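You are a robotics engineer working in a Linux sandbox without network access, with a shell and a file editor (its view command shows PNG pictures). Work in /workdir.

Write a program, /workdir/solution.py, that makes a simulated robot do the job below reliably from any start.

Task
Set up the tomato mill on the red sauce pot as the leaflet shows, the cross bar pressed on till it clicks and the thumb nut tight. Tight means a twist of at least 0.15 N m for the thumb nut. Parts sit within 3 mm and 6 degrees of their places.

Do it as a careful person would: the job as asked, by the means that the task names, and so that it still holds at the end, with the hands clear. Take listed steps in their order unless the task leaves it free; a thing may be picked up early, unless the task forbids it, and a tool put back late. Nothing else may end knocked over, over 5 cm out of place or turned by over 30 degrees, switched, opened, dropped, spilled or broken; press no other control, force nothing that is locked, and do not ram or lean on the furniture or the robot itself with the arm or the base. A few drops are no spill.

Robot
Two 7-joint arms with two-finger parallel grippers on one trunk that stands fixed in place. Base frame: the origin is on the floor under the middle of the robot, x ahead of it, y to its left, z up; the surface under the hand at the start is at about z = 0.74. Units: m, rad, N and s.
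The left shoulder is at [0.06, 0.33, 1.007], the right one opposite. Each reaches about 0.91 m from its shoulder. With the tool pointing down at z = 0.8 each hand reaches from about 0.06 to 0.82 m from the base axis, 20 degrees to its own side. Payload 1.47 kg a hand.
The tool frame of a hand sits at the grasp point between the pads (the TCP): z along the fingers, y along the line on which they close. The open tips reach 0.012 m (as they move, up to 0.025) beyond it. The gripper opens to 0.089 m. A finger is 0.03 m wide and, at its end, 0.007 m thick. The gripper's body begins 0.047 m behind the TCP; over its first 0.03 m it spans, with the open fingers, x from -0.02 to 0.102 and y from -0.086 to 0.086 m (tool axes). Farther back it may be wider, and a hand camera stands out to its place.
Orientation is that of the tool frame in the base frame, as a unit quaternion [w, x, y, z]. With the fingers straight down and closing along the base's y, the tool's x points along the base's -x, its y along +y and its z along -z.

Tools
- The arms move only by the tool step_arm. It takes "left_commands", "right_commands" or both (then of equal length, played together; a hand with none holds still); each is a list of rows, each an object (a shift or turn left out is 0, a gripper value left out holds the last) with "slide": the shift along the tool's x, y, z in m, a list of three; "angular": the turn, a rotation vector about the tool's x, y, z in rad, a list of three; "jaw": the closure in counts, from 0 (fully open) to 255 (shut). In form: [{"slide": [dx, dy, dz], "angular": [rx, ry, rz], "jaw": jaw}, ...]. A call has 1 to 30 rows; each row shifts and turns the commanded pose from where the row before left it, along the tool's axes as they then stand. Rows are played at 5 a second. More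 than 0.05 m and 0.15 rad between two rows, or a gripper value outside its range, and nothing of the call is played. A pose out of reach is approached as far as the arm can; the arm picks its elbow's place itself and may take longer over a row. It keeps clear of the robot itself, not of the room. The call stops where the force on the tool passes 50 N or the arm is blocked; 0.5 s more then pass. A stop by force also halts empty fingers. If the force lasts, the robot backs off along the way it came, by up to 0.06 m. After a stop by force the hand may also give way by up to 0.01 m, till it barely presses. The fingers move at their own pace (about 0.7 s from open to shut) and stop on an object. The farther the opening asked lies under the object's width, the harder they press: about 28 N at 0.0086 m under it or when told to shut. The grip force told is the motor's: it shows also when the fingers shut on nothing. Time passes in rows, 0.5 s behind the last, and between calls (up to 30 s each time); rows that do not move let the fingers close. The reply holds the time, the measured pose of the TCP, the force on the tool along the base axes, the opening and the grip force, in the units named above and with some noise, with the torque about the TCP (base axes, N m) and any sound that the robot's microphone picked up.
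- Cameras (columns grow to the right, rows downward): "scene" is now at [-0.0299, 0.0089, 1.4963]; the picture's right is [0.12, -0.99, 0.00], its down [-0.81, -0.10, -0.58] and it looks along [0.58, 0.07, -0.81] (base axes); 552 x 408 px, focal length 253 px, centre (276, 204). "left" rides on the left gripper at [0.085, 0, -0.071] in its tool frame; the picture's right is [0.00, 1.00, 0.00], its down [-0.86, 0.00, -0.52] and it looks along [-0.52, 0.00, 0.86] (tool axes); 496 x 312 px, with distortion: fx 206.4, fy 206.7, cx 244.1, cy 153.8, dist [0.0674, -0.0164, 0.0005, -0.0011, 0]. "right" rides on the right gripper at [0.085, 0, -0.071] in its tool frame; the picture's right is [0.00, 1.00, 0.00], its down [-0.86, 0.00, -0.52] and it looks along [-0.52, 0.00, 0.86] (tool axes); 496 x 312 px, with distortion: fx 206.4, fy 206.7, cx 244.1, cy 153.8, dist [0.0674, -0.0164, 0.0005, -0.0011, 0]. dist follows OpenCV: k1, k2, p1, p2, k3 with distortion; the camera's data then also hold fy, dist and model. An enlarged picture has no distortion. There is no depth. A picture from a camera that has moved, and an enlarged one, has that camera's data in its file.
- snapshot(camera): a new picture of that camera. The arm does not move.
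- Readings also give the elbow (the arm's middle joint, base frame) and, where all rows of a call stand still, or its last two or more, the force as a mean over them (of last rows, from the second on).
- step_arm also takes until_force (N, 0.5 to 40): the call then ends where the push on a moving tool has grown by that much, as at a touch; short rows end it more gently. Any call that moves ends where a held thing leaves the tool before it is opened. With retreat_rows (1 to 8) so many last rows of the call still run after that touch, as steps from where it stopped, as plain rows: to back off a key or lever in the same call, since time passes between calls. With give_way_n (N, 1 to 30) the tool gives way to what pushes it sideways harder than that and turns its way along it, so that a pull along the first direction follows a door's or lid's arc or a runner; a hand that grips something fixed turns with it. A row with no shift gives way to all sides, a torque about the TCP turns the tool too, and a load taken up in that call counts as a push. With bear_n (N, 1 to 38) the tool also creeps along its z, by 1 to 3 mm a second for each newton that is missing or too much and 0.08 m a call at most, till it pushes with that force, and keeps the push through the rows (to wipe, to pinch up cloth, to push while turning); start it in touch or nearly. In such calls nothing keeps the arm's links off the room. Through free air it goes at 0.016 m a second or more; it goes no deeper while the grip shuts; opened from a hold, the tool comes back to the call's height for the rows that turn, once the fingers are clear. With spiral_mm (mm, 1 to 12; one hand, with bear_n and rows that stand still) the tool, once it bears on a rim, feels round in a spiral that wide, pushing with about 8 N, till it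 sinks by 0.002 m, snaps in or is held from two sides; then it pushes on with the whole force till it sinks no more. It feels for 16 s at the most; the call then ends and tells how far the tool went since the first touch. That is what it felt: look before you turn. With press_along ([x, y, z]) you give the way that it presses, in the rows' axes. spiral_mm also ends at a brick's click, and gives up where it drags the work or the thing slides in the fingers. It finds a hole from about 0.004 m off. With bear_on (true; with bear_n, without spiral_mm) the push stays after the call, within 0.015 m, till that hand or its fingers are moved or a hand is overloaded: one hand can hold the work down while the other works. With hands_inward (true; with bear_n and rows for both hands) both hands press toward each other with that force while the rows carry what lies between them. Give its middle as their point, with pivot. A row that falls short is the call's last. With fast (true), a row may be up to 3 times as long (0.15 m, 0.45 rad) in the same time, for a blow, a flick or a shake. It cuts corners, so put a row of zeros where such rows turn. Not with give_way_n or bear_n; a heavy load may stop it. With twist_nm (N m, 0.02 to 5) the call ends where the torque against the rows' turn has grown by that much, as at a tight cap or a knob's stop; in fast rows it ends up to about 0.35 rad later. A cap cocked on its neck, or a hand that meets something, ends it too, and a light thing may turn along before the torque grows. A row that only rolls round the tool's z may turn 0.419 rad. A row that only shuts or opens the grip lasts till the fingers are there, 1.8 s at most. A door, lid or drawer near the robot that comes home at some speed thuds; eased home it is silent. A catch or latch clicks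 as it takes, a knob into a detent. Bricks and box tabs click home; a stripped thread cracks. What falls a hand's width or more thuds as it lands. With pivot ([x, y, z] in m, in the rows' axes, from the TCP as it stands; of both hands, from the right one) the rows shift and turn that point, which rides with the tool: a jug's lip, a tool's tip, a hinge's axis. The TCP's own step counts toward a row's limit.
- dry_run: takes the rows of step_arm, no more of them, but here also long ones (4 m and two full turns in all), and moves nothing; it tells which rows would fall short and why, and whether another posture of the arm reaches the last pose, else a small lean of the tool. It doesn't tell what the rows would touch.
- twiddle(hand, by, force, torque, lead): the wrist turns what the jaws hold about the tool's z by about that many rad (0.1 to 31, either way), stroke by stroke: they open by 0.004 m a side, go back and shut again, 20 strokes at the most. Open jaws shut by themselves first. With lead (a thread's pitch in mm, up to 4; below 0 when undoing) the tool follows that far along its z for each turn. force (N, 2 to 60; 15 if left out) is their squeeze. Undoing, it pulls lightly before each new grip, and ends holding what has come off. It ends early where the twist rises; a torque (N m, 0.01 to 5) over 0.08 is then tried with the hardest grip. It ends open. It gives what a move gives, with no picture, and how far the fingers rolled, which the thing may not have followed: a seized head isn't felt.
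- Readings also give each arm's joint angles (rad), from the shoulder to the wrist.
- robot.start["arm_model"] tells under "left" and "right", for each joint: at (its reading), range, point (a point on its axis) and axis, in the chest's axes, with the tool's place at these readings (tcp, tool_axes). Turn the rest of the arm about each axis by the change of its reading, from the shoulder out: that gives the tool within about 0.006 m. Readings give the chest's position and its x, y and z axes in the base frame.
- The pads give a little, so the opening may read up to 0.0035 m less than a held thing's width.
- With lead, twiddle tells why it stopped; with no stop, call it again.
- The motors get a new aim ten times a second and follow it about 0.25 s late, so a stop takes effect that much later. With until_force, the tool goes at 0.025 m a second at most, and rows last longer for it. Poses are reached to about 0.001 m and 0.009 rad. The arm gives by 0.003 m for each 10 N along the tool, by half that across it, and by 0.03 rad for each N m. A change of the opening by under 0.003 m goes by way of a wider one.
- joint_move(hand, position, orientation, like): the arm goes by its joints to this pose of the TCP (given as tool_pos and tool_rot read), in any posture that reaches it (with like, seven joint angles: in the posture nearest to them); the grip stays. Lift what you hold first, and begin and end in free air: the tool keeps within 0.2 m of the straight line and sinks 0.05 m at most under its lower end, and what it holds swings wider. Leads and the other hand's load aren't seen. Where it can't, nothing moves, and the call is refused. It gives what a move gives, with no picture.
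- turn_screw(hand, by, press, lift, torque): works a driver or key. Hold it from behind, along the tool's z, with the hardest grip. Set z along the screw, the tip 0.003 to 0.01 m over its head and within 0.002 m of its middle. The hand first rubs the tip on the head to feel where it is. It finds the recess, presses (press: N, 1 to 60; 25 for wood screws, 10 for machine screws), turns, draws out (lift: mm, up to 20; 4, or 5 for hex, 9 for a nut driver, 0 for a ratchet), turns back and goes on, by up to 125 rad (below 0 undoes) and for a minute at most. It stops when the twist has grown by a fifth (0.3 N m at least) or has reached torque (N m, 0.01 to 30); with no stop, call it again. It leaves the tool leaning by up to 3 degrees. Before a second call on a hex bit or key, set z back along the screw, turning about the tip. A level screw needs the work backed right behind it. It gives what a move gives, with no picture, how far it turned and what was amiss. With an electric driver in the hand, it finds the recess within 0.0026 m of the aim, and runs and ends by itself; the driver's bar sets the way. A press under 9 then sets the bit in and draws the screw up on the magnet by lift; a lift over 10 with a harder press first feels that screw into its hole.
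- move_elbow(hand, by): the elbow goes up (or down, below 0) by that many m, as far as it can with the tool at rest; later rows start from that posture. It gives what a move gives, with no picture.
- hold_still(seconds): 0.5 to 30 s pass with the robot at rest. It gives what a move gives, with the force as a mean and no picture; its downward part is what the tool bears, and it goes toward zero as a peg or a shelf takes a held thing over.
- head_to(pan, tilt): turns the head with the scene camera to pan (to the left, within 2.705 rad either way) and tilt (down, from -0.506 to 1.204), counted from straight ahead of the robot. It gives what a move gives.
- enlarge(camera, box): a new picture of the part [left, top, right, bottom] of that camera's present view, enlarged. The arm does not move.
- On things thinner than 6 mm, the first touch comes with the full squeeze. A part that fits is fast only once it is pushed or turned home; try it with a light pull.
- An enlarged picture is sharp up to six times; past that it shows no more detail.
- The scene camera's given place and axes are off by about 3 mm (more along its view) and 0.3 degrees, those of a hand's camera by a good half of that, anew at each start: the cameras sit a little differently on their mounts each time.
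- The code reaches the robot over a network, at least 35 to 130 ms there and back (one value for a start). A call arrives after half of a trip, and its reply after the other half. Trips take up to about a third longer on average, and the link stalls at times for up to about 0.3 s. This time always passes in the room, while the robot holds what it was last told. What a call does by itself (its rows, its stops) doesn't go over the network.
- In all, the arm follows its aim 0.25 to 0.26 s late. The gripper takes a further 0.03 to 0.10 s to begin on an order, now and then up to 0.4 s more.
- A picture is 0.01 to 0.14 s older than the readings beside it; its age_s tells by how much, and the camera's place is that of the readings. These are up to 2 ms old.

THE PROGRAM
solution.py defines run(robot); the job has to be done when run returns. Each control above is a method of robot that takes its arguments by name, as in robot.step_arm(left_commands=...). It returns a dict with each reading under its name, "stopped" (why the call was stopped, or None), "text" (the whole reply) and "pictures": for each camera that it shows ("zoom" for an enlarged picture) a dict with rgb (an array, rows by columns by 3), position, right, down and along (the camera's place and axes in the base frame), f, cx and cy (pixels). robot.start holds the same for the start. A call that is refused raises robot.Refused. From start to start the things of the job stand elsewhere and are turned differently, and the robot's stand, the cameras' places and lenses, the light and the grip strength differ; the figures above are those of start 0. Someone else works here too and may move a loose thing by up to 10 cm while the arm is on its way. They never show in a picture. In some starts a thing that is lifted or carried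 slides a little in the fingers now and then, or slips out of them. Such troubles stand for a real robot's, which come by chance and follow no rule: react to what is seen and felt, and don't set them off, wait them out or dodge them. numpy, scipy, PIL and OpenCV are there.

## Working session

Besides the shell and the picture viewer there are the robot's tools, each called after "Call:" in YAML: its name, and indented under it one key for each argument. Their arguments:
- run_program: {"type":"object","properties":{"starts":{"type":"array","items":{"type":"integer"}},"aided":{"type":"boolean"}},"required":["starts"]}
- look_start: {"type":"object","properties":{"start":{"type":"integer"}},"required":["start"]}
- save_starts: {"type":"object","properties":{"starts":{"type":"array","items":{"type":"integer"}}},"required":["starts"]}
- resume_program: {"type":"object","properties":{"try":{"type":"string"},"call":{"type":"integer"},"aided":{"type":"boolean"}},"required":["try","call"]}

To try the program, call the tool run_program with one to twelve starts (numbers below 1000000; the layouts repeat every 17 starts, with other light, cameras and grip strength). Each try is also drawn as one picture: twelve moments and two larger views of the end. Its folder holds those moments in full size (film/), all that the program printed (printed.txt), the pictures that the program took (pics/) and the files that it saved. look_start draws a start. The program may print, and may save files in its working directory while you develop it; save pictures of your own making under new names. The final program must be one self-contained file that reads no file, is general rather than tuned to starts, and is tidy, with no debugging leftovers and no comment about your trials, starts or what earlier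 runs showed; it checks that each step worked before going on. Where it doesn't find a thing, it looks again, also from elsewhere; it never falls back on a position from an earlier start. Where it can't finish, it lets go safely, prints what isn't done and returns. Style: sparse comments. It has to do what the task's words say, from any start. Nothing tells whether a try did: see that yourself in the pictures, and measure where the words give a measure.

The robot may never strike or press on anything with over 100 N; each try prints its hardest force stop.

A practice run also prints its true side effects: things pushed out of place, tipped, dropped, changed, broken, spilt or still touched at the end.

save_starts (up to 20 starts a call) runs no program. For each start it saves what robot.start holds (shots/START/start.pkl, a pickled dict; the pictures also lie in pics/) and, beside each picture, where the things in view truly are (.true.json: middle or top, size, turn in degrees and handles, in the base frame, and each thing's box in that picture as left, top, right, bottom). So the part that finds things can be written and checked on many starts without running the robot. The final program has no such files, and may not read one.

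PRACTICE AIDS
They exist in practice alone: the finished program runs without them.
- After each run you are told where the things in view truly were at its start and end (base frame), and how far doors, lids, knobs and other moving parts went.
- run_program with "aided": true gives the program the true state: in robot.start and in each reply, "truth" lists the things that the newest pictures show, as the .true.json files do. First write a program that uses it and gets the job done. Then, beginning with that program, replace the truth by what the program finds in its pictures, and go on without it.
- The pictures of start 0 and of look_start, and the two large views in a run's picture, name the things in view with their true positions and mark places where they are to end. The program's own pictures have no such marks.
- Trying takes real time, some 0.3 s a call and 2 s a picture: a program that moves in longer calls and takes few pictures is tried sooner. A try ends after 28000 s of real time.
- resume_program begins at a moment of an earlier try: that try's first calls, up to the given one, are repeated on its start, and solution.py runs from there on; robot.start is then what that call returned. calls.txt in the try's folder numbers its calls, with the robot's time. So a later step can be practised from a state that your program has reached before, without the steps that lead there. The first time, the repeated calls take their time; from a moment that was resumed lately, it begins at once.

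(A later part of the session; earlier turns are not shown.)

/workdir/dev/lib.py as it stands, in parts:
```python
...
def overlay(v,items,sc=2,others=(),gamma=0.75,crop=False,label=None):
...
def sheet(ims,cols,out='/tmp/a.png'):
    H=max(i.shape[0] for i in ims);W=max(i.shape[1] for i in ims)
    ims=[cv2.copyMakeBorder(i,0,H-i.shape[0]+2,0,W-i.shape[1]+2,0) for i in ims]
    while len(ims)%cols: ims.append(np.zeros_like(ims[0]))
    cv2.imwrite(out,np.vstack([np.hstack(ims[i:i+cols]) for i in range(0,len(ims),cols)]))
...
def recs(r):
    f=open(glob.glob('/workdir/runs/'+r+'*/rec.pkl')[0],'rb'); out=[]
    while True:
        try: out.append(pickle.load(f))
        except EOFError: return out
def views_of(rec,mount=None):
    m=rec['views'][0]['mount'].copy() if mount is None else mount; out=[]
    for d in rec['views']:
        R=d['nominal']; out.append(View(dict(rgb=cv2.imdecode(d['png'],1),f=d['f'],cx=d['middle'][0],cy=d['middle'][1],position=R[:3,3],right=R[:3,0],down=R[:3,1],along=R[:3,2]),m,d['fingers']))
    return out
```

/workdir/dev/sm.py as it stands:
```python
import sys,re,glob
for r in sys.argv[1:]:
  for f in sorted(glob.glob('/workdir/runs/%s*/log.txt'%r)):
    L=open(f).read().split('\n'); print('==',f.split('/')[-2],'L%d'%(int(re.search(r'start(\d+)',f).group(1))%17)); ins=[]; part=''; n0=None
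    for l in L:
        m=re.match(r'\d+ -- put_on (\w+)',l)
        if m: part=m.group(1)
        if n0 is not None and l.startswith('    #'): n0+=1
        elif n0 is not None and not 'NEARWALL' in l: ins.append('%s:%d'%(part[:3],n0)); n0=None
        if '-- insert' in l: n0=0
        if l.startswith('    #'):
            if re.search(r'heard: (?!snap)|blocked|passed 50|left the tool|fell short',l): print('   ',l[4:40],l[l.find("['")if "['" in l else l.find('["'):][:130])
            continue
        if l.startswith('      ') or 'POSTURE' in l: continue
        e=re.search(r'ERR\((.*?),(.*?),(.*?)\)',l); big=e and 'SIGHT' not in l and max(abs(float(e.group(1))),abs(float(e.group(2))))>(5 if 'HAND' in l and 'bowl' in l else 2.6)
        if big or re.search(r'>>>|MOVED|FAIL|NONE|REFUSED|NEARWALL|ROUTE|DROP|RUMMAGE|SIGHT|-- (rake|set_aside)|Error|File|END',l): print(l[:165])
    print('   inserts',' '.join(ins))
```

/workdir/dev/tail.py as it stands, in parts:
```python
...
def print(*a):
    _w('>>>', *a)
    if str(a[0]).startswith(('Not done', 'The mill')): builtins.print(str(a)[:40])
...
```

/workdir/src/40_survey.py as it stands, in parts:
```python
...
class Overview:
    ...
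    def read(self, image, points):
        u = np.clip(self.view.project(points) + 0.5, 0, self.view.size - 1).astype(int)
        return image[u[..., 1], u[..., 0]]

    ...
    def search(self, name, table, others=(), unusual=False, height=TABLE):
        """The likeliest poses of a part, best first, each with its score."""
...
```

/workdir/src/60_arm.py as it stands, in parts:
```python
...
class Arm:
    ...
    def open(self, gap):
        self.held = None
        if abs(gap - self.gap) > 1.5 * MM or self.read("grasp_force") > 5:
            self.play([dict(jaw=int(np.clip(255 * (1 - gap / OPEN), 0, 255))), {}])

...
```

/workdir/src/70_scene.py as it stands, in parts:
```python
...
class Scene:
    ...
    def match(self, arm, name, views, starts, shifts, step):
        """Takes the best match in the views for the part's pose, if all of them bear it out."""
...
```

View /tmp/a.png

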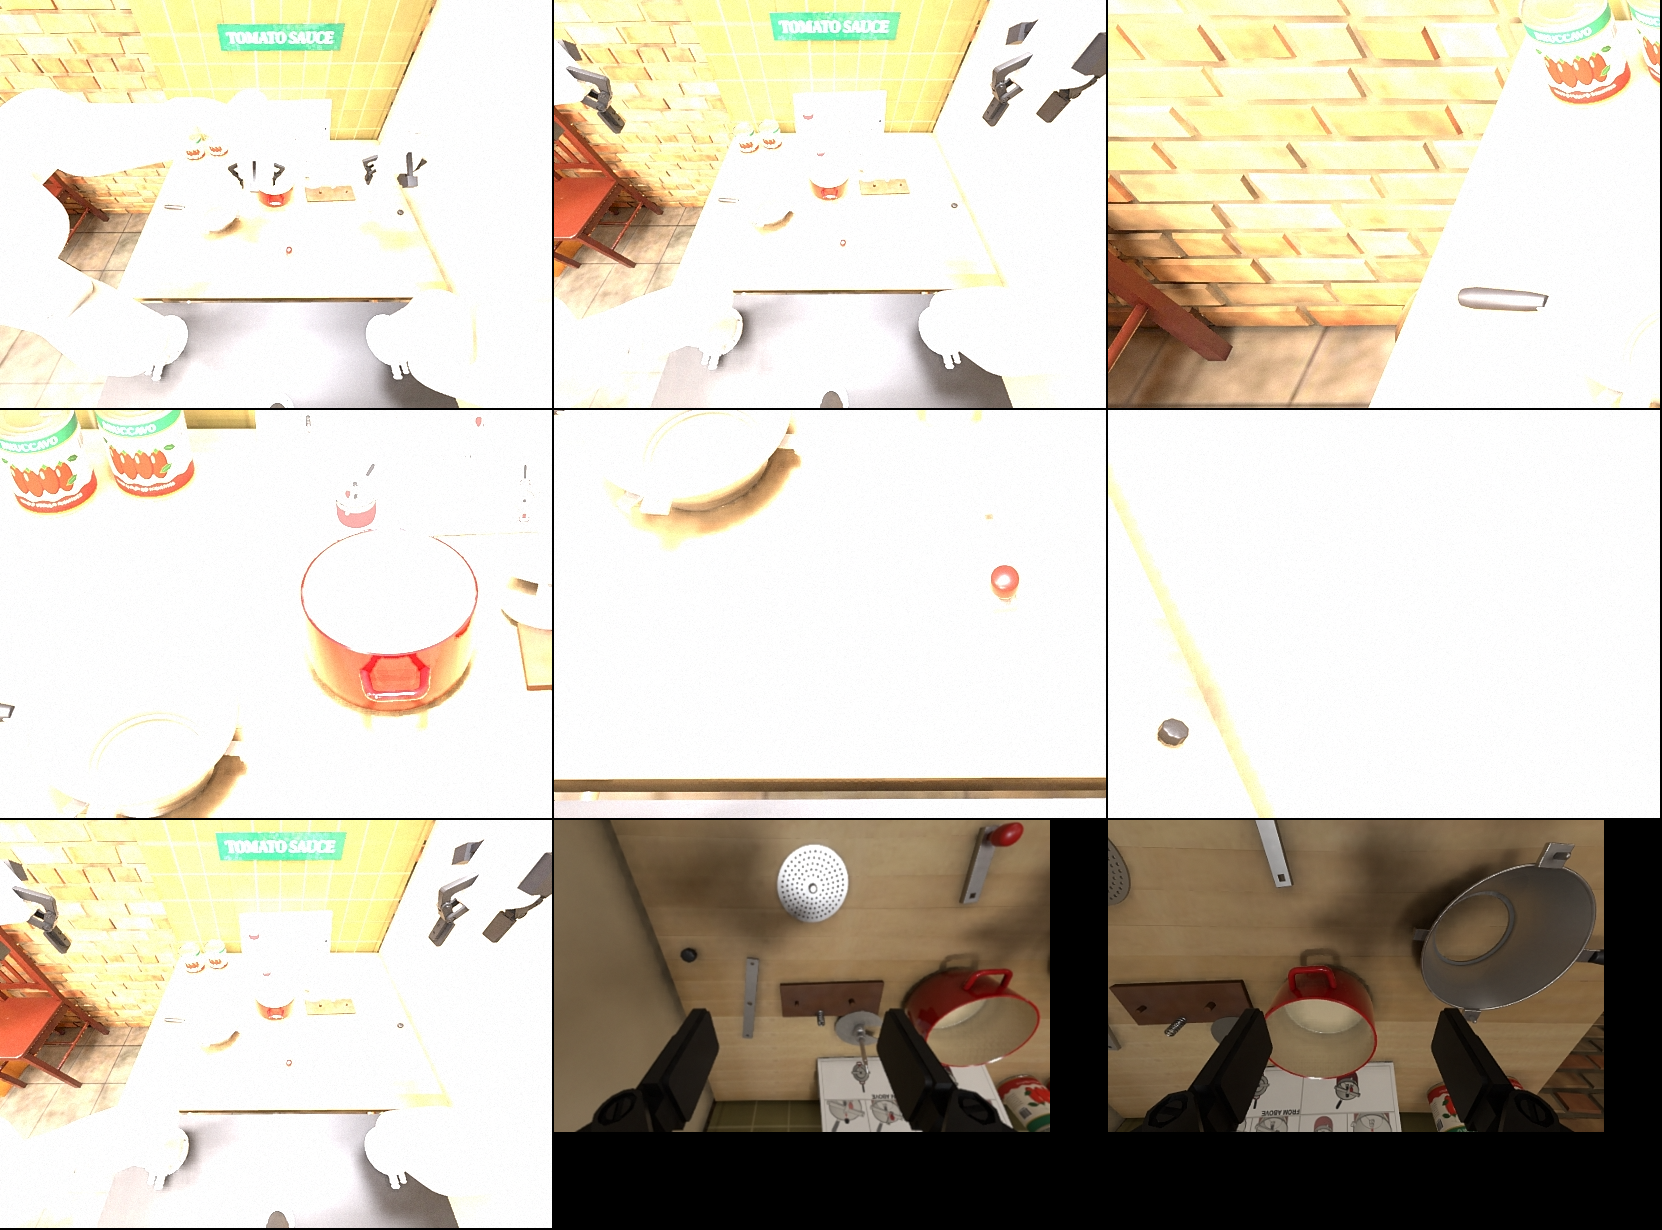

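```bash
cd /workdir; cat > dev/expo.py <<'E'
import glob,cv2,numpy as np,re,sys
seen={}
for f in sorted(glob.glob('runs/*/pics/000_scene.png')+glob.glob('shots/*/pics/000_scene.png')):
    k=int(re.search(r'(?:start|shots/)(\d+)',f).group(1))
    if k in seen: continue
    r=[]
    for c in ('scene','left','right'):
        im=cv2.imread(f.replace('scene',c))
        if im is None: r+=[0,0]; continue
        r+=[np.median(im),(im.max(2)>=250).mean()]
    seen[k]=r
A=np.array([[k,*v] for k,v in sorted(seen.items())])
print(len(A))
for j,c in enumerate(('scene','left','right')):
    o=np.argsort(A[:,1+2*j]); print(c,'dark',[(int(a[0]),int(a[1+2*j])) for a in A[o[:6]]],'bright',[(int(a[0]),int(a[1+2*j]),round(a[2+2*j],2)) for a in A[o[-8:]]])
E
python3 dev/expo.py | sed 's/np.float64//g'; ls shots | head -30
```

```text
48
scene dark [(54, 67), (50, 68), (10, 69), (47, 70), (8, 71), (39, 72)] bright [(68, 93, (0.0)), (51, 93, (0.01)), (4, 94, (0.04)), (42, 94, (0.01)), (60, 94, (0.01)), (59, 95, (0.0)), (41, 97, (0.02)), (49, 254, (0.84))]
left dark [(54, 49), (41, 65), (52, 70), (16, 76), (35, 76), (5, 77)] bright [(1, 100, (0.0)), (60, 102, (0.0)), (38, 102, (0.0)), (53, 103, (0.0)), (50, 103, (0.0)), (9, 105, (0.0)), (44, 114, (0.01)), (45, 115, (0.0))]
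right dark [(56, 68), (46, 71), (0, 73), (39, 74), (48, 75), (51, 75)] bright [(63, 99, (0.0)), (9, 100, (0.0)), (68, 100, (0.01)), (38, 104, (0.0)), (44, 109, (0.0)), (45, 114, (0.0)), (57, 119, (0.03)), (17, 121, (0.04))]
0
1
10
11
12
13
14
15
16
2
3
4
5
6
7
8
9
```

Call:
save_starts:
  starts: [100,101,102,103,104,105,106,107,108,109,110,111,112,113,114,115,116,117,118,119]

```text
shots/100: start.pkl, pics/000_scene.true.json, pics/000_right.true.json, pics/000_left.true.json
shots/101: start.pkl, pics/000_scene.true.json, pics/000_right.true.json, pics/000_left.true.json
shots/102: start.pkl, pics/000_scene.true.json, pics/000_right.true.json, pics/000_left.true.json
shots/103: start.pkl, pics/000_scene.true.json, pics/000_right.true.json, pics/000_left.true.json
shots/104: start.pkl, pics/000_scene.true.json, pics/000_right.true.json, pics/000_left.true.json
shots/105: start.pkl, pics/000_scene.true.json, pics/000_right.true.json, pics/000_left.true.json
shots/106: start.pkl, pics/000_scene.true.json, pics/000_right.true.json, pics/000_left.true.json
shots/107: start.pkl, pics/000_scene.true.json, pics/000_right.true.json, pics/000_left.true.json
shots/108: start.pkl, pics/000_scene.true.json, pics/000_right.true.json, pics/000_left.true.json
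shots/109: start.pkl, pics/000_scene.true.json, pics/000_right.true.json, pics/000_left.true.json
shots/110: start.pkl, pics/000_scene.true.json, pics/000_right.true.json, pics/000_left.true.json
shots/111: start.pkl, pics/000_scene.true.json, pics/000_right.true.json, pics/000_left.true.json
shots/112: start.pkl, pics/000_scene.true.json, pics/000_right.true.json, pics/000_left.true.json
shots/113: start.pkl, pics/000_scene.true.json, pics/000_right.true.json, pics/000_left.true.json
shots/114: start.pkl, pics/000_scene.true.json, pics/000_right.true.json, pics/000_left.true.json
shots/115: start.pkl, pics/000_scene.true.json, pics/000_right.true.json, pics/000_left.true.json
shots/116: start.pkl, pics/000_scene.true.json, pics/000_right.true.json, pics/000_left.true.json
shots/117: start.pkl, pics/000_scene.true.json, pics/000_right.true.json, pics/000_left.true.json
shots/118: start.pkl, pics/000_scene.true.json, pics/000_right.true.json, pics/000_left.true.json
shots/119: start.pkl, pics/000_scene.true.json, pics/000_right.true.json, pics/000_left.true.json
```

Call:
save_starts:
  starts: [120,121,122,123,124,125,126,127,128,129,130,131,132,133,134,135,136,137,138,139]

```text
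shots/120: start.pkl, pics/000_scene.true.json, pics/000_right.true.json, pics/000_left.true.json
shots/121: start.pkl, pics/000_scene.true.json, pics/000_right.true.json, pics/000_left.true.json
shots/122: start.pkl, pics/000_scene.true.json, pics/000_right.true.json, pics/000_left.true.json
shots/123: start.pkl, pics/000_scene.true.json, pics/000_right.true.json, pics/000_left.true.json
shots/124: start.pkl, pics/000_scene.true.json, pics/000_right.true.json, pics/000_left.true.json
shots/125: start.pkl, pics/000_scene.true.json, pics/000_right.true.json, pics/000_left.true.json
shots/126: start.pkl, pics/000_scene.true.json, pics/000_right.true.json, pics/000_left.true.json
shots/127: start.pkl, pics/000_scene.true.json, pics/000_right.true.json, pics/000_left.true.json
shots/128: start.pkl, pics/000_scene.true.json, pics/000_right.true.json, pics/000_left.true.json
shots/129: start.pkl, pics/000_scene.true.json, pics/000_right.true.json, pics/000_left.true.json
shots/130: start.pkl, pics/000_scene.true.json, pics/000_right.true.json, pics/000_left.true.json
shots/131: start.pkl, pics/000_scene.true.json, pics/000_right.true.json, pics/000_left.true.json
shots/132: start.pkl, pics/000_scene.true.json, pics/000_right.true.json, pics/000_left.true.json
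shots/133: start.pkl, pics/000_scene.true.json, pics/000_right.true.json, pics/000_left.true.json
shots/134: start.pkl, pics/000_scene.true.json, pics/000_right.true.json, pics/000_left.true.json
shots/135: start.pkl, pics/000_scene.true.json, pics/000_right.true.json, pics/000_left.true.json
shots/136: start.pkl, pics/000_scene.true.json, pics/000_right.true.json, pics/000_left.true.json
shots/137: start.pkl, pics/000_scene.true.json, pics/000_right.true.json, pics/000_left.true.json
shots/138: start.pkl, pics/000_scene.true.json, pics/000_right.true.json, pics/000_left.true.json
shots/139: start.pkl, pics/000_scene.true.json, pics/000_right.true.json, pics/000_left.true.json
```

Call:
save_starts:
  starts: [140,141,142,143,144,145,146,147,148,149,150,151,152,153,154,155,156,157,158,159]

```text
shots/140: start.pkl, pics/000_scene.true.json, pics/000_right.true.json, pics/000_left.true.json
shots/141: start.pkl, pics/000_scene.true.json, pics/000_right.true.json, pics/000_left.true.json
shots/142: start.pkl, pics/000_scene.true.json, pics/000_right.true.json, pics/000_left.true.json
shots/143: start.pkl, pics/000_scene.true.json, pics/000_right.true.json, pics/000_left.true.json
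shots/144: start.pkl, pics/000_scene.true.json, pics/000_right.true.json, pics/000_left.true.json
shots/145: start.pkl, pics/000_scene.true.json, pics/000_right.true.json, pics/000_left.true.json
shots/146: start.pkl, pics/000_scene.true.json, pics/000_right.true.json, pics/000_left.true.json
shots/147: start.pkl, pics/000_scene.true.json, pics/000_right.true.json, pics/000_left.true.json
shots/148: start.pkl, pics/000_scene.true.json, pics/000_right.true.json, pics/000_left.true.json
shots/149: start.pkl, pics/000_scene.true.json, pics/000_right.true.json, pics/000_left.true.json
shots/150: start.pkl, pics/000_scene.true.json, pics/000_right.true.json, pics/000_left.true.json
shots/151: start.pkl, pics/000_scene.true.json, pics/000_right.true.json, pics/000_left.true.json
shots/152: start.pkl, pics/000_scene.true.json, pics/000_right.true.json, pics/000_left.true.json
shots/153: start.pkl, pics/000_scene.true.json, pics/000_right.true.json, pics/000_left.true.json
shots/154: start.pkl, pics/000_scene.true.json, pics/000_right.true.json, pics/000_left.true.json
shots/155: start.pkl, pics/000_scene.true.json, pics/000_right.true.json, pics/000_left.true.json
shots/156: start.pkl, pics/000_scene.true.json, pics/000_right.true.json, pics/000_left.true.json
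shots/157: start.pkl, pics/000_scene.true.json, pics/000_right.true.json, pics/000_left.true.json
shots/158: start.pkl, pics/000_scene.true.json, pics/000_right.true.json, pics/000_left.true.json
shots/159: start.pkl, pics/000_scene.true.json, pics/000_right.true.json, pics/000_left.true.json
```

Call:
save_starts:
  starts: [160,161,162,163,164,165,166,167,168,169,170,171,172,173,174,175,176,177,178,179]

```text
shots/160: start.pkl, pics/000_scene.true.json, pics/000_right.true.json, pics/000_left.true.json
shots/161: start.pkl, pics/000_scene.true.json, pics/000_right.true.json, pics/000_left.true.json
shots/162: start.pkl, pics/000_scene.true.json, pics/000_right.true.json, pics/000_left.true.json
shots/163: start.pkl, pics/000_scene.true.json, pics/000_right.true.json, pics/000_left.true.json
shots/164: start.pkl, pics/000_scene.true.json, pics/000_right.true.json, pics/000_left.true.json
shots/165: start.pkl, pics/000_scene.true.json, pics/000_right.true.json, pics/000_left.true.json
shots/166: start.pkl, pics/000_scene.true.json, pics/000_right.true.json, pics/000_left.true.json
shots/167: start.pkl, pics/000_scene.true.json, pics/000_right.true.json, pics/000_left.true.json
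shots/168: start.pkl, pics/000_scene.true.json, pics/000_right.true.json, pics/000_left.true.json
shots/169: start.pkl, pics/000_scene.true.json, pics/000_right.true.json, pics/000_left.true.json
shots/170: start.pkl, pics/000_scene.true.json, pics/000_right.true.json, pics/000_left.true.json
shots/171: start.pkl, pics/000_scene.true.json, pics/000_right.true.json, pics/000_left.true.json
shots/172: start.pkl, pics/000_scene.true.json, pics/000_right.true.json, pics/000_left.true.json
shots/173: start.pkl, pics/000_scene.true.json, pics/000_right.true.json, pics/000_left.true.json
shots/174: start.pkl, pics/000_scene.true.json, pics/000_right.true.json, pics/000_left.true.json
shots/175: start.pkl, pics/000_scene.true.json, pics/000_right.true.json, pics/000_left.true.json
shots/176: start.pkl, pics/000_scene.true.json, pics/000_right.true.json, pics/000_left.true.json
shots/177: start.pkl, pics/000_scene.true.json, pics/000_right.true.json, pics/000_left.true.json
shots/178: start.pkl, pics/000_scene.true.json, pics/000_right.true.json, pics/000_left.true.json
shots/179: start.pkl, pics/000_scene.true.json, pics/000_right.true.json, pics/000_left.true.json
```

```bash
cd /workdir; python3 dev/expo.py | sed 's/np.float64//g'
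```

```text
128
scene dark [(121, 58), (112, 62), (152, 67), (54, 67), (50, 68), (134, 69)] bright [(169, 97, (0.01)), (138, 99, (0.01)), (165, 101, (0.04)), (158, 103, (0.01)), (168, 103, (0.02)), (110, 107, (0.05)), (111, 109, (0.04)), (49, 254, (0.84))]
left dark [(54, 49), (41, 65), (52, 70), (147, 70), (120, 71), (134, 72)] bright [(127, 109, (0.01)), (144, 109, (0.0)), (164, 110, (0.0)), (129, 111, (0.0)), (142, 112, (0.0)), (44, 114, (0.01)), (45, 115, (0.0)), (138, 116, (0.0))]
right dark [(166, 65), (112, 67), (56, 68), (120, 70), (46, 71), (152, 71)] bright [(144, 107, (0.0)), (165, 107, (0.0)), (44, 109, (0.0)), (142, 110, (0.0)), (138, 111, (0.0)), (45, 114, (0.0)), (57, 119, (0.03)), (17, 121, (0.04))]
```

```bash
cd /workdir; for r in 55 67 54; do python3 dev/sm.py 032_start$r | grep -v -E 'NONE|looking further' | head -24 | cut -c1-175; grep -A9 ' END ' runs/032_start$r/log.txt | head -1; done
```

```text
== 032_start55 L4
86 ROUTE#5 cpu7 cost 2 stops 3 held bowl from (501.2,395.9,842.7) y-3.4 l154.9 to (497.4,72.8,941.5) y62.5 l152.6
96 >>> setback: the bowl slipped out of the hand
    #40 step_arm l t97.1 p[530.6, 339.9, ['stopped in row 2 (left hand): the held thing left the tool; the commanded pose is now the measured one']
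111 MATCH#7 bowl FAIL [0.04 0.04] (488.7,281.9,740.0) y105.3 l0.0 ERR(-55.5,-97.1,0.1) dy-64.7 tilt0 cpu2 
116 SIGHT#8 bowl ['(544.5,377.8,740.1) y170.5 l0.1ERR(0.2,-1.1,0.2) dy0.5 tilt0'] cpu10
    #114 step_arm r t226.8 p[441.4, -162 ['stopped in row 7 (right hand): the held thing left the tool; the commanded pose is now the measured one']
227 >>> setback: the disc slipped out of the hand
253 >>> setback: the disc slipped out of the hand
    #129 step_arm r t253.5 p[410.0, -109 ['stopped in row 1 (right hand): the held thing left the tool; the commanded pose is now the measured one']
274 MATCH#24 disc FAIL [0.17 0.14] (425.3,-146.3,740.0) y22.2 l0.0 ERR(-1.7,-35.3,-0.0) dy0.0 tilt0 cpu0 
278 SIGHT#25 disc ['(426.9,-113.0,740.0) y1.8 l0.0ERR(-0.1,-2.0,-0.0) dy0.0 tilt0'] cpu2
501 DROP bar table [  0.   0. 129.]
    #307 step_arm r t505.8 p[526.3, -425 ['heard: thud']
507 >>> setback: the bar was let fall
    #385 joint_move r t605.9 p[509.8, -3 ['heard: thud', 'stopped (right hand): the held thing left the tool; the commanded pose is now the measured one']
606 >>> setback: the crank slipped out of the hand
629 MATCH#67 crank FAIL [0.08 0.11] (464.1,-374.2,752.2) y53.4 l1.9 ERR(-7.9,48.7,13.8) dy3.4 tilt86 cpu1 
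634 SIGHT#68 crank ['(453.8,-409.5,750.8) y48.9 l83.9ERR(-2.8,0.9,-0.3) dy-1.1 tilt86'] cpu2
646 MATCH#69 crank ok [0.7  0.64] (451.9,-407.2,751.0) y49.8 l86.1 ERR(-4.5,3.4,2.0) dy-0.2 tilt86 cpu2 
668 GRASP#70 crank ok [0.69 0.64 0.65] (452.0,-407.2,751.3) y50.0 l86.1 ERR(-4.3,3.4,1.7) dy0.0 tilt86 gap 11.9
670 -- set_aside call 421
674 >>> setback: the crank slipped out of the hand
    #424 step_arm r t675.3 p[432.9, -384 ['stopped in row 3 (right hand): the held thing left the tool; the commanded pose is now the measured one']
1112 END cpu 410 rss 303 
== 032_start67 L16
207 MATCH#18 paddle FAIL [0.11 0.12] (734.9,-362.6,742.6) y-46.1 l13.0 ERR(10.9,50.3,-0.1) dy-41.1 tilt0 cpu3 
213 SIGHT#19 paddle ['(709.5,-424.7,739.9) y-5.2 l0.7ERR(-5.8,-1.0,-0.2) dy-0.2 tilt0'] cpu13
382 DROP bar mill [-20. -34.  20.]
387 >>> setback: the bar was let fall
406 SIGHT#42 bar [] cpu3
425 RUMMAGE#43 bar 3809 [0.79 0.91 0.8 ] (503.6,39.7,874.2) y81.3 l97.0 ERR(0.6,0.1,0.2) dy0.3 tilt97 cpu77
465 RUMMAGE#44 bar 729 [0.8  0.84 0.74] (503.7,39.8,874.9) y81.2 l96.6 ERR(0.7,0.2,0.8) dy0.2 tilt97 cpu49
510 -- set_aside call 283
598 >>> setback: the bar did not click on
600 -- set_aside call 359
703 >>> setback: the bar did not click on
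705 -- set_aside call 450
819 >>> setback: the bar did not click on
822 -- set_aside call 557
973 >>> setback: the bar did not click on
976 -- set_aside call 709
989 >>> Not done: fit the bar, fit the crank, fit the nut, tighten the nut, centre the mill
991 END cpu 352 rss 290 
   inserts bow:14 dis:11 pad:17 spr:39 bar:28 bar:35 bar:51 bar:67 bar:23
991 END cpu 352 rss 290 
== 032_start54 L3
406 -- set_aside call 242
443 DROP bar mill [-32. -21.  20.]
    #264 step_arm r t447.8 p[563.4, 35.3 ['heard: thud']
449 >>> setback: the bar was let fall
468 SIGHT#44 bar [] cpu2
485 RUMMAGE#45 bar 3809 [0.79 0.71 0.69] (564.4,34.9,881.5) y87.3 l0.7 ERR(0.3,0.9,-0.7) dy0.3 tilt0 cpu74
526 RUMMAGE#46 bar 729 [0.81 0.85 0.73] (564.4,34.6,889.8) y87.4 l179.2 ERR(0.4,0.6,-0.5) dy0.4 tilt0 cpu48
571 -- set_aside call 305
735 DROP nut table [ 0.  0. 70.]
    #420 step_arm r t739.7 p[780.8, -337 ['heard: thud']
741 >>> setback: the nut was let fall
751 MATCH#68 nut FAIL [0.25 0.03] (771.0,-356.4,762.6) y89.8 l93.4 ERR(82.5,181.6,17.7) dy0.0 tilt103 cpu1 
755 SIGHT#69 nut ['(706.8,-532.6,753.0) y-72.0 l90.0ERR(-0.3,2.5,9.1) dy0.0 tilt103'] cpu1
768 -- rake nut call 442
768 >>> setback: the nut lies where the hand cannot get at it
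781 -- rake nut call 447
781 >>> setback: the nut lies where the hand cannot get at it
795 -- rake nut call 452
795 >>> setback: the nut lies where the hand cannot get at it
809 -- rake nut call 457
809 >>> setback: the nut lies where the hand cannot get at it
816 >>> Not done: fit the nut, tighten the nut, centre the mill
820 END cpu 332 rss 283 
820 END cpu 332 rss 283 
```

```bash
cd /workdir; awk '/-- set_aside call 283/{p=1} p' runs/032_start67/log.txt | head -100 | grep -v -E '^    #(3[0-3][0-9]|29[0-9]) ' | cut -c1-170; grep -A9 ' END ' runs/032_start67/log.txt | cut -c1-120
```

```text
510 -- set_aside call 283
    #284 joint_move r t512.5 p[459.7, -40.0, 1080.3] F[-1.0, 0.1, -0.6] M[-0.04, -0.02, 0.0] gap 8.0 q3 -0.03 
    #285 joint_move r t514.3 p[613.4, -187.8, 972.5] F[0.0, 0.9, -1.0] M[-0.06, 0.02, 0.04] gap 8.0 q3 -0.06 
    #286 joint_move r t516.2 p[509.8, -230.8, 833.5] F[0.9, 0.1, -0.6] M[-0.03, 0.01, 0.04] gap 8.0 q3 -0.08 
    #287 step_arm r t520.5 p[509.4, -231.4, 788.1] F[-0.3, -0.1, -0.5] M[0.0, 0.04, -0.02] gap 8.0 q3 -0.89 
    #288 step_arm r t523.5 p[510.1, -231.3, 775.6] F[0.5, 0.3, 0.0] M[0.11, -0.02, -0.08] gap 8.0 q3 -0.83 ["stopped in row 12 (right hand): the force on the tool changed
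    #289 step_arm r t524.6 p[509.6, -231.5, 775.1] F[-0.5, -1.2, -0.4] M[0.02, 0.0, -0.02] gap 20.1 q3 -0.84 
533 MATCH#47 bar ok [0.87 0.91] (516.9,-192.0,740.0) y89.1 l0.0 ERR(-0.1,0.0,-0.0) dy0.1 tilt180 cpu2 
533 PLAN bar  tilt 0 pitch 0 yaw 89 gap 38 q [ 0.29  0.21  0.    2.19  0.    0.74 -1.26] cpu0
545 GRASP#48 bar ok [0.85 0.9  0.87] (516.7,-191.9,739.9) y89.0 l0.0 ERR(-0.3,0.1,-0.1) dy-0.0 tilt180 gap 23.8
547 HAND#49 bar ok [0.89, 0.89, 0.89, 0.89] d [-0.1  0.2  0.7] [-0.  -0.3  0.4] (517.0,-192.9,767.9) y88.6 l0.3 ERR(-0.0,0.1,-1.7) dy-0.4 tilt180 cpu1
547 -- put_on bar call 302
552 BASE#50 bowl ok [0.82] (531.0,80.6,804.3) y176.2 l0.2 ERR(0.2,1.1,0.4) dy0.2 tilt0 gap 23.8
552 HAND#51 bar ok [0.83, 0.83, 0.83, 0.83] d [0.3 0.1 1. ] [-0.  -0.2  0. ] (532.1,81.4,955.1) y86.3 l0.4 ERR(0.1,0.4,-0.6) dy-0.7 tilt180 cpu1
556 HAND#52 bar ok [0.87, 0.87, 0.87, 0.87] d [-0.2 -0.3  0.3] [ 0.1  0.1 -0. ] (531.3,82.0,936.2) y86.4 l0.2 ERR(0.3,-0.0,-0.2) dy-0.6 tilt179 cpu1
558 -- insert call 310
579 -- click call 338
    #340 step_arm r t580.6 p[532.2, 80.1, 915.6] F[0.1, 1.4, 5.6] M[-0.15, 0.04, -0.01] gap 23.8 q3 0.01 
    #341 step_arm r t581.5 p[532.2, 80.0, 915.6] F[-0.9, 0.7, 8.4] M[-0.16, 0.09, 0.0] gap 23.8 q3 0.01 
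    #342 step_arm r t582.5 p[532.2, 80.1, 915.6] F[-1.6, -2.8, 10.7] M[-0.15, 0.13, 0.03] gap 23.8 q3 0.01 
    #343 step_arm r t583.4 p[532.3, 80.1, 915.6] F[-3.9, -3.2, 12.7] M[-0.22, 0.18, 0.0] gap 23.8 q3 0.01 
    #344 step_arm r t584.4 p[532.3, 80.1, 915.6] F[-2.1, -3.9, 11.0] M[-0.1, 0.16, 0.04] gap 23.8 q3 0.01 
    #345 step_arm r t585.4 p[532.3, 80.0, 915.5] F[-1.1, 0.6, 10.6] M[-0.18, 0.13, 0.0] gap 23.8 q3 0.01 
    #346 step_arm r t586.3 p[532.2, 80.0, 915.5] F[0.9, 0.3, 10.3] M[-0.1, 0.12, -0.04] gap 23.8 q3 0.01 
    #347 step_arm r t587.3 p[532.2, 80.0, 915.5] F[0.0, 0.6, 12.7] M[-0.08, 0.12, -0.01] gap 23.8 q3 0.01 
    #348 step_arm r t588.2 p[532.2, 80.0, 915.5] F[0.1, 0.7, 12.5] M[-0.09, 0.14, -0.03] gap 23.8 q3 0.01 
    #349 step_arm r t589.2 p[532.2, 80.0, 915.5] F[0.6, 0.2, 12.9] M[-0.15, 0.09, 0.01] gap 23.8 q3 0.01 
    #350 step_arm r t590.1 p[532.2, 79.9, 915.5] F[-0.1, 0.8, 12.5] M[-0.11, 0.1, -0.05] gap 23.8 q3 0.01 
    #351 step_arm r t591.1 p[532.2, 79.9, 915.5] F[0.1, 2.0, 12.3] M[-0.08, 0.13, 0.03] gap 23.8 q3 0.01 
    #352 step_arm r t592.0 p[532.2, 79.9, 915.5] F[1.7, 0.6, 12.0] M[-0.06, 0.1, 0.0] gap 23.8 q3 0.01 
    #353 step_arm r t593.0 p[532.2, 79.9, 915.5] F[-1.9, -1.1, 14.4] M[-0.1, 0.11, -0.01] gap 23.8 q3 0.01 
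    #354 step_arm r t594.0 p[532.2, 80.0, 915.5] F[-2.9, -1.2, 14.1] M[-0.11, 0.09, -0.07] gap 23.8 q3 0.01 
    #355 step_arm r t594.9 p[532.2, 79.9, 915.5] F[-0.5, -0.5, 12.2] M[-0.09, 0.12, 0.03] gap 23.8 q3 0.01 
    #356 step_arm r t595.9 p[532.2, 79.9, 915.5] F[-0.3, 0.0, 13.1] M[-0.11, 0.09, 0.01] gap 23.8 q3 0.01 
    #357 step_arm r t596.8 p[532.2, 79.9, 915.5] F[-0.9, -0.2, 13.1] M[-0.1, 0.08, 0.05] gap 23.8 q3 0.01 
    #358 step_arm r t597.8 p[532.2, 79.9, 915.5] F[-0.5, 0.1, 13.3] M[-0.08, 0.11, 0.0] gap 23.8 q3 0.01 
598 >>> setback: the bar did not click on
598 -- back_off call 358
    #359 step_arm r t600.3 p[531.1, 79.1, 973.0] F[0.2, -0.2, -0.8] M[0.0, -0.01, -0.02] gap 23.8 q3 0.02 
600 -- set_aside call 359
    #360 joint_move r t602.7 p[310.1, 229.4, 950.0] F[-0.4, 0.3, -0.9] M[-0.02, 0.01, 0.03] gap 23.8 q3 0.04 
    #361 joint_move r t603.8 p[314.6, 228.1, 827.7] F[0.1, -1.1, -0.8] M[0.05, -0.02, 0.01] gap 23.8 q3 -0.01 
    #362 step_arm r t606.5 p[314.2, 227.8, 783.1] F[0.1, 0.6, -0.8] M[-0.01, -0.01, 0.02] gap 23.8 q3 -0.00 
    #363 step_arm r t610.0 p[314.1, 228.0, 767.4] F[0.3, 0.1, 0.6] M[0.15, 0.08, -0.04] gap 23.8 q3 0.01 ["stopped in row 15 (right hand): the force on the tool changed b
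    #364 step_arm r t611.2 p[314.3, 226.8, 767.4] F[-0.2, -0.4, -0.6] M[-0.01, 0.0, 0.03] gap 36.9 q3 0.01 
    #365 step_arm r t613.1 p[314.5, 226.7, 838.2] F[-0.4, 0.5, -0.1] M[-0.02, -0.02, 0.0] gap 36.9 q3 0.02 
613 -- back_off call 365
613 -- install bar call 365
    #366 joint_move r t615.8 p[520.8, 55.3, 1064.0] F[0.3, -0.2, -0.2] M[0.01, -0.05, -0.01] gap 36.9 q3 -0.02 
    #368 joint_move r t619.8 p[555.9, 21.6, 1055.1] F[0.0, -0.9, -0.3] M[-0.01, 0.01, 0.0] gap 36.9 q3 -0.06 
620 MATCH#53 bowl ok [0.73 0.75] (530.9,79.5,804.2) y176.3 l0.3 ERR(0.1,0.9,0.1) dy0.3 tilt0 cpu2 
    #370 joint_move r t624.2 p[497.4, 80.3, 984.9] F[-0.5, -0.1, 0.2] M[-0.04, 0.02, -0.01] gap 36.9 q3 -0.06 
    #373 joint_move r t627.6 p[497.8, 78.6, 984.8] F[-0.4, 1.3, 0.1] M[0.01, 0.03, -0.02] gap 36.9 q3 0.04 
628 MATCH#54 spring ok [0.68 0.75] (532.9,79.2,852.2) y82.8 l0.6 ERR(-0.0,-0.8,-2.0) dy0.0 tilt0 cpu0 
628 MATCH#55 paddle ok [0.66 0.79] (532.2,79.8,811.0) y56.2 l0.2 ERR(0.2,0.6,-0.0) dy0.2 tilt0 cpu2 
    #376 joint_move r t632.8 p[303.8, 200.2, 894.7] F[0.7, -0.2, 0.0] M[0.01, 0.01, 0.0] gap 36.9 q3 -0.01 
    #378 joint_move r t636.2 p[271.9, 191.8, 887.5] F[1.4, -0.3, 0.5] M[-0.01, -0.01, 0.0] gap 36.9 q3 0.06 
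991 END cpu 352 rss 290 
      pot {'centre': [0.533, 0.078, 0.79], 'yaw': -4.0, 'tilt': 0, 'foot_top_z': [0.74, 0.84]} 
      bowl {'centre': [0.478, 0.081, 0.852], 'yaw': 87.0, 'tilt': 0, 'foot_top_z': [0.804, 0.901]} 
      disc {'centre': [0.53, 0.079, 0.819], 'yaw': 39.0, 'tilt': 0, 'foot_top_z': [0.808, 0.83]} 
      paddle {'centre': [0.531, 0.079, 0.871], 'yaw': 56.0, 'tilt': 0, 'foot_top_z': [0.811, 0.931]} 
      spring {'centre': [0.531, 0.079, 0.871], 'yaw': 124.0, 'tilt': 0, 'foot_top_z': [0.854, 0.887]} 
      crank {'centre': [0.411, -0.292, 0.765], 'yaw': -136.0, 'tilt': 0, 'foot_top_z': [0.74, 0.79]} 
      bar {'centre': [0.531, 0.079, 0.94], 'yaw': 86.0, 'tilt': 180, 'foot_top_z': [0.935, 0.944]} 
      nut {'centre': [0.639, -0.481, 0.75], 'yaw': 21.0, 'tilt': 0, 'foot_top_z': [0.74, 0.759]} 
      tin {'centre': [0.94, 0.36, 0.799], 'yaw': -5.0, 'tilt': 0, 'foot_top_z': [0.74, 0.858]} 
```

```bash
cd /workdir; cat > dev/slips.py <<'E'
import glob,re,sys
tot=0;sl=0
for f in sorted(glob.glob('runs/0%s*/log.txt'%sys.argv[1])):
    L=open(f).read().split('\n'); tot+=1; out=[]; tg=0
    for i,l in enumerate(L):
        m=re.match(r'(\d+) GRASP',l)
        if m: tg=int(m.group(1))
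        m=re.match(r'(\d+) >>> setback: the (\w+) slipped',l)
        if m:
            nx=[x for x in L[i:i+400] if re.search(r'(MATCH#\d+ %s ok)'%m.group(2),x)]
            p=re.search(r'\((\S+),(\S+),(\S+)\) y\S+ l\S+ ERR.*tilt(\d+)',nx[0]) if nx else None
            h=[x for x in L[max(i-3,0):i] if x.startswith('    #')]
            z=re.search(r', (\d+)\.\d\] F',h[-1]).group(1) if h else ''
            out.append('%s+%ds z%s->%s'%(m.group(2)[:3],int(m.group(1))-tg,z,'z%.0f/t%s'%(float(p.group(3)),p.group(4)) if p else '?'))
    if out: sl+=1; print(f.split('/')[1][:3],f.split('/')[1][9:],' | '.join(out))
print(sl,tot)
E
python3 dev/slips.py '[23]'; python3 dev/sm.py 032_start55 | grep -v -E 'NONE|looking further' | sed -n '25,60p' | cut -c1-175
```

```text
026 50 bow+7s z949->z740/t0
027 35 bar+5s z970->z746/t3
027 40 bar+2s z796->z740/t0
030 37 bow+2s z842->z740/t0
030 43 bar+18s z1188->z740/t0
031 37 dis+6s z1009->z740/t0 | bar+8s z1009->z764/t128
032 55 bow+12s z951->z740/t0 | dis+3s z798->z740/t0 | dis+6s z950->z740/t0 | cra+8s z1010->z751/t86 | cra+6s z832->z751/t86
032 56 dis+6s z1009->z746/t6
032 59 bow+3s z841->z740/t0
032 63 cra+4s z910->z750/t86
10 35
680 MATCH#71 crank FAIL [0.52 0.15] (472.9,-338.4,740.0) y-90.1 l0.0 ERR(58.6,-0.8,2.0) dy32.9 tilt86 cpu2 
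686 SIGHT#72 crank ['(434.4,-353.6,753.3) y-121.8 l89.8ERR(3.1,-5.5,1.2) dy1.2 tilt86'] cpu3
699 MATCH#73 crank ok [0.67 0.67] (435.0,-352.1,750.9) y-123.5 l85.7 ERR(4.0,-3.5,1.3) dy-0.5 tilt86 cpu2 
716 GRASP#74 crank the hand did not get hold of the crank [0.66 0.67 0.77] (434.9,-352.1,751.1) y-123.3 l85.7 ERR(3.9,-3.5,1.2) dy-0.3 tilt86 gap 0.2
716 >>> setback: the hand did not get hold of the crank
725 MATCH#75 crank FAIL [0.34 0.26] (400.7,-319.6,740.1) y-128.7 l9.9 ERR(14.4,-16.4,-0.4) dy0.3 tilt86 cpu2 
730 SIGHT#76 crank ['(403.5,-318.4,752.7) y-128.4 l89.4ERR(3.1,-5.9,1.6) dy0.6 tilt86'] cpu2
744 MATCH#77 crank ok [0.61 0.82] (403.4,-316.0,750.9) y-129.0 l86.5 ERR(3.1,-3.3,1.6) dy0.0 tilt86 cpu2 
765 GRASP#78 crank ok [0.55 0.6  0.86] (403.8,-316.5,751.2) y-129.6 l85.6 ERR(3.6,-3.7,2.2) dy-0.6 tilt86 gap 24.7
767 -- set_aside call 478
864 ROUTE#90 cpu8 cost 2 stops 2 held nut from (359.5,-22.7,802.3) y-107.9 l165.0 to (576.3,31.5,991.5) y-117.8 l164.9
876 DROP nut mill [-27. -49.  20.]
    #553 step_arm r t880.0 p[548.6, -18. ['heard: thud']
881 >>> setback: the nut was let fall
902 SIGHT#94 nut ['(213.6,-533.9,753.0) y-177.8 l90.6ERR(-345.7,-540.4,-80.1) dy0.0 tilt171', '(581.1,-57.8,753.0) y-17.1 l90.1ERR(19.2,-82.9,-80.0) dy0.0 tilt171'] 
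902 REFUSED joint_move it found no way there; nothing moved
911 REFUSED joint_move it found no way there; nothing moved
912 REFUSED joint_move it found no way there; nothing moved
914 REFUSED joint_move it found no way there; nothing moved
925 MATCH#95 nut ok [0.25 0.44] (601.5,-59.5,759.7) y-161.8 l86.0 ERR(39.5,-66.4,-72.8) dy0.0 tilt171 cpu1 
925 -- rake nut call 583
925 >>> setback: the nut lies where the hand cannot get at it
944 MATCH#96 nut ok [0.42 0.74] (620.7,-28.2,760.1) y27.0 l94.6 ERR(66.0,-52.7,-74.1) dy0.0 tilt171 cpu1 
944 -- rake nut call 590
944 >>> setback: the nut lies where the hand cannot get at it
964 MATCH#97 nut FAIL [0.31 0.18] (635.5,-20.7,769.1) y55.9 l92.6 ERR(84.5,-42.0,-64.5) dy0.0 tilt171 cpu1 
970 SIGHT#98 nut [] cpu2
992 RUMMAGE#99 nut 6719 [0.55 0.62 0.57] (557.3,17.1,840.9) y8.3 l169.9 ERR(-0.5,-0.1,1.1) dy0.0 tilt171 cpu34
1035 RUMMAGE#100 nut 729 [0.52 0.7  0.43] (557.2,16.6,841.4) y-128.1 l172.5 ERR(-0.7,-0.1,2.0) dy0.0 tilt171 cpu28
1035 -- rake nut call 626
1035 >>> setback: the nut lies where the hand cannot get at it
1080 RUMMAGE#102 nut 729 [0.52 0.68 0.49] (557.3,16.7,841.3) y97.0 l173.5 ERR(-0.8,0.2,1.9) dy0.0 tilt171 cpu31
1080 -- rake nut call 635
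1080 >>> setback: the nut lies where the hand cannot get at it
1080 >>> Not done: fit the nut, tighten the nut, centre the mill
1112 END cpu 410 rss 303 
```

```bash
cd /workdir; grep -E 'MATCH.* bar ok|GRASP.* bar ok' runs/032_start67/log.txt | cut -c1-130 | head -6; rm -f /tmp/a.png; python3 - <<'E'
exec(open('/workdir/dev/lib.py').read())
R=recs('032_start67'); idx=[i for i,r in enumerate(R) if r.get('name')=='bar' and r['kind'] in('match','GRASP')]
ims=[]
for i in (idx[0],idx[1],47,48):
    for v in views_of(R[i]): ims.append(overlay(v,[],1.2,(),0.7,label='%d tilt %s'%(i,R[i]['truth']['bar']['tilt'])))
sheet(ims,3)
E
```

```text
364 MATCH#36 bar ok [0.86 0.9 ] (436.3,-407.4,740.0) y166.0 l0.0 ERR(0.3,0.6,0.0) dy0.0 tilt0 cpu1 
375 GRASP#37 bar ok [0.85 0.9  0.94] (436.4,-407.4,740.0) y166.0 l0.0 ERR(0.4,0.6,-0.0) dy0.0 tilt0 gap 23.9
465 MATCH#45 bar ok [0.8  0.84 0.74] (503.7,39.8,874.9) y81.2 l96.6 ERR(0.7,0.2,0.8) dy0.2 tilt97 cpu1 [-0.1  0.4  2.1  0.2 -0.1  
504 GRASP#46 bar ok [0.8  0.84 0.74 0.86] (503.7,39.8,874.9) y81.2 l96.6 ERR(0.8,0.2,0.9) dy0.2 tilt97 gap 8.0
533 MATCH#47 bar ok [0.87 0.91] (516.9,-192.0,740.0) y89.1 l0.0 ERR(-0.1,0.0,-0.0) dy0.1 tilt180 cpu2 
545 GRASP#48 bar ok [0.85 0.9  0.87] (516.7,-191.9,739.9) y89.0 l0.0 ERR(-0.3,0.1,-0.1) dy-0.0 tilt180 gap 23.8
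```

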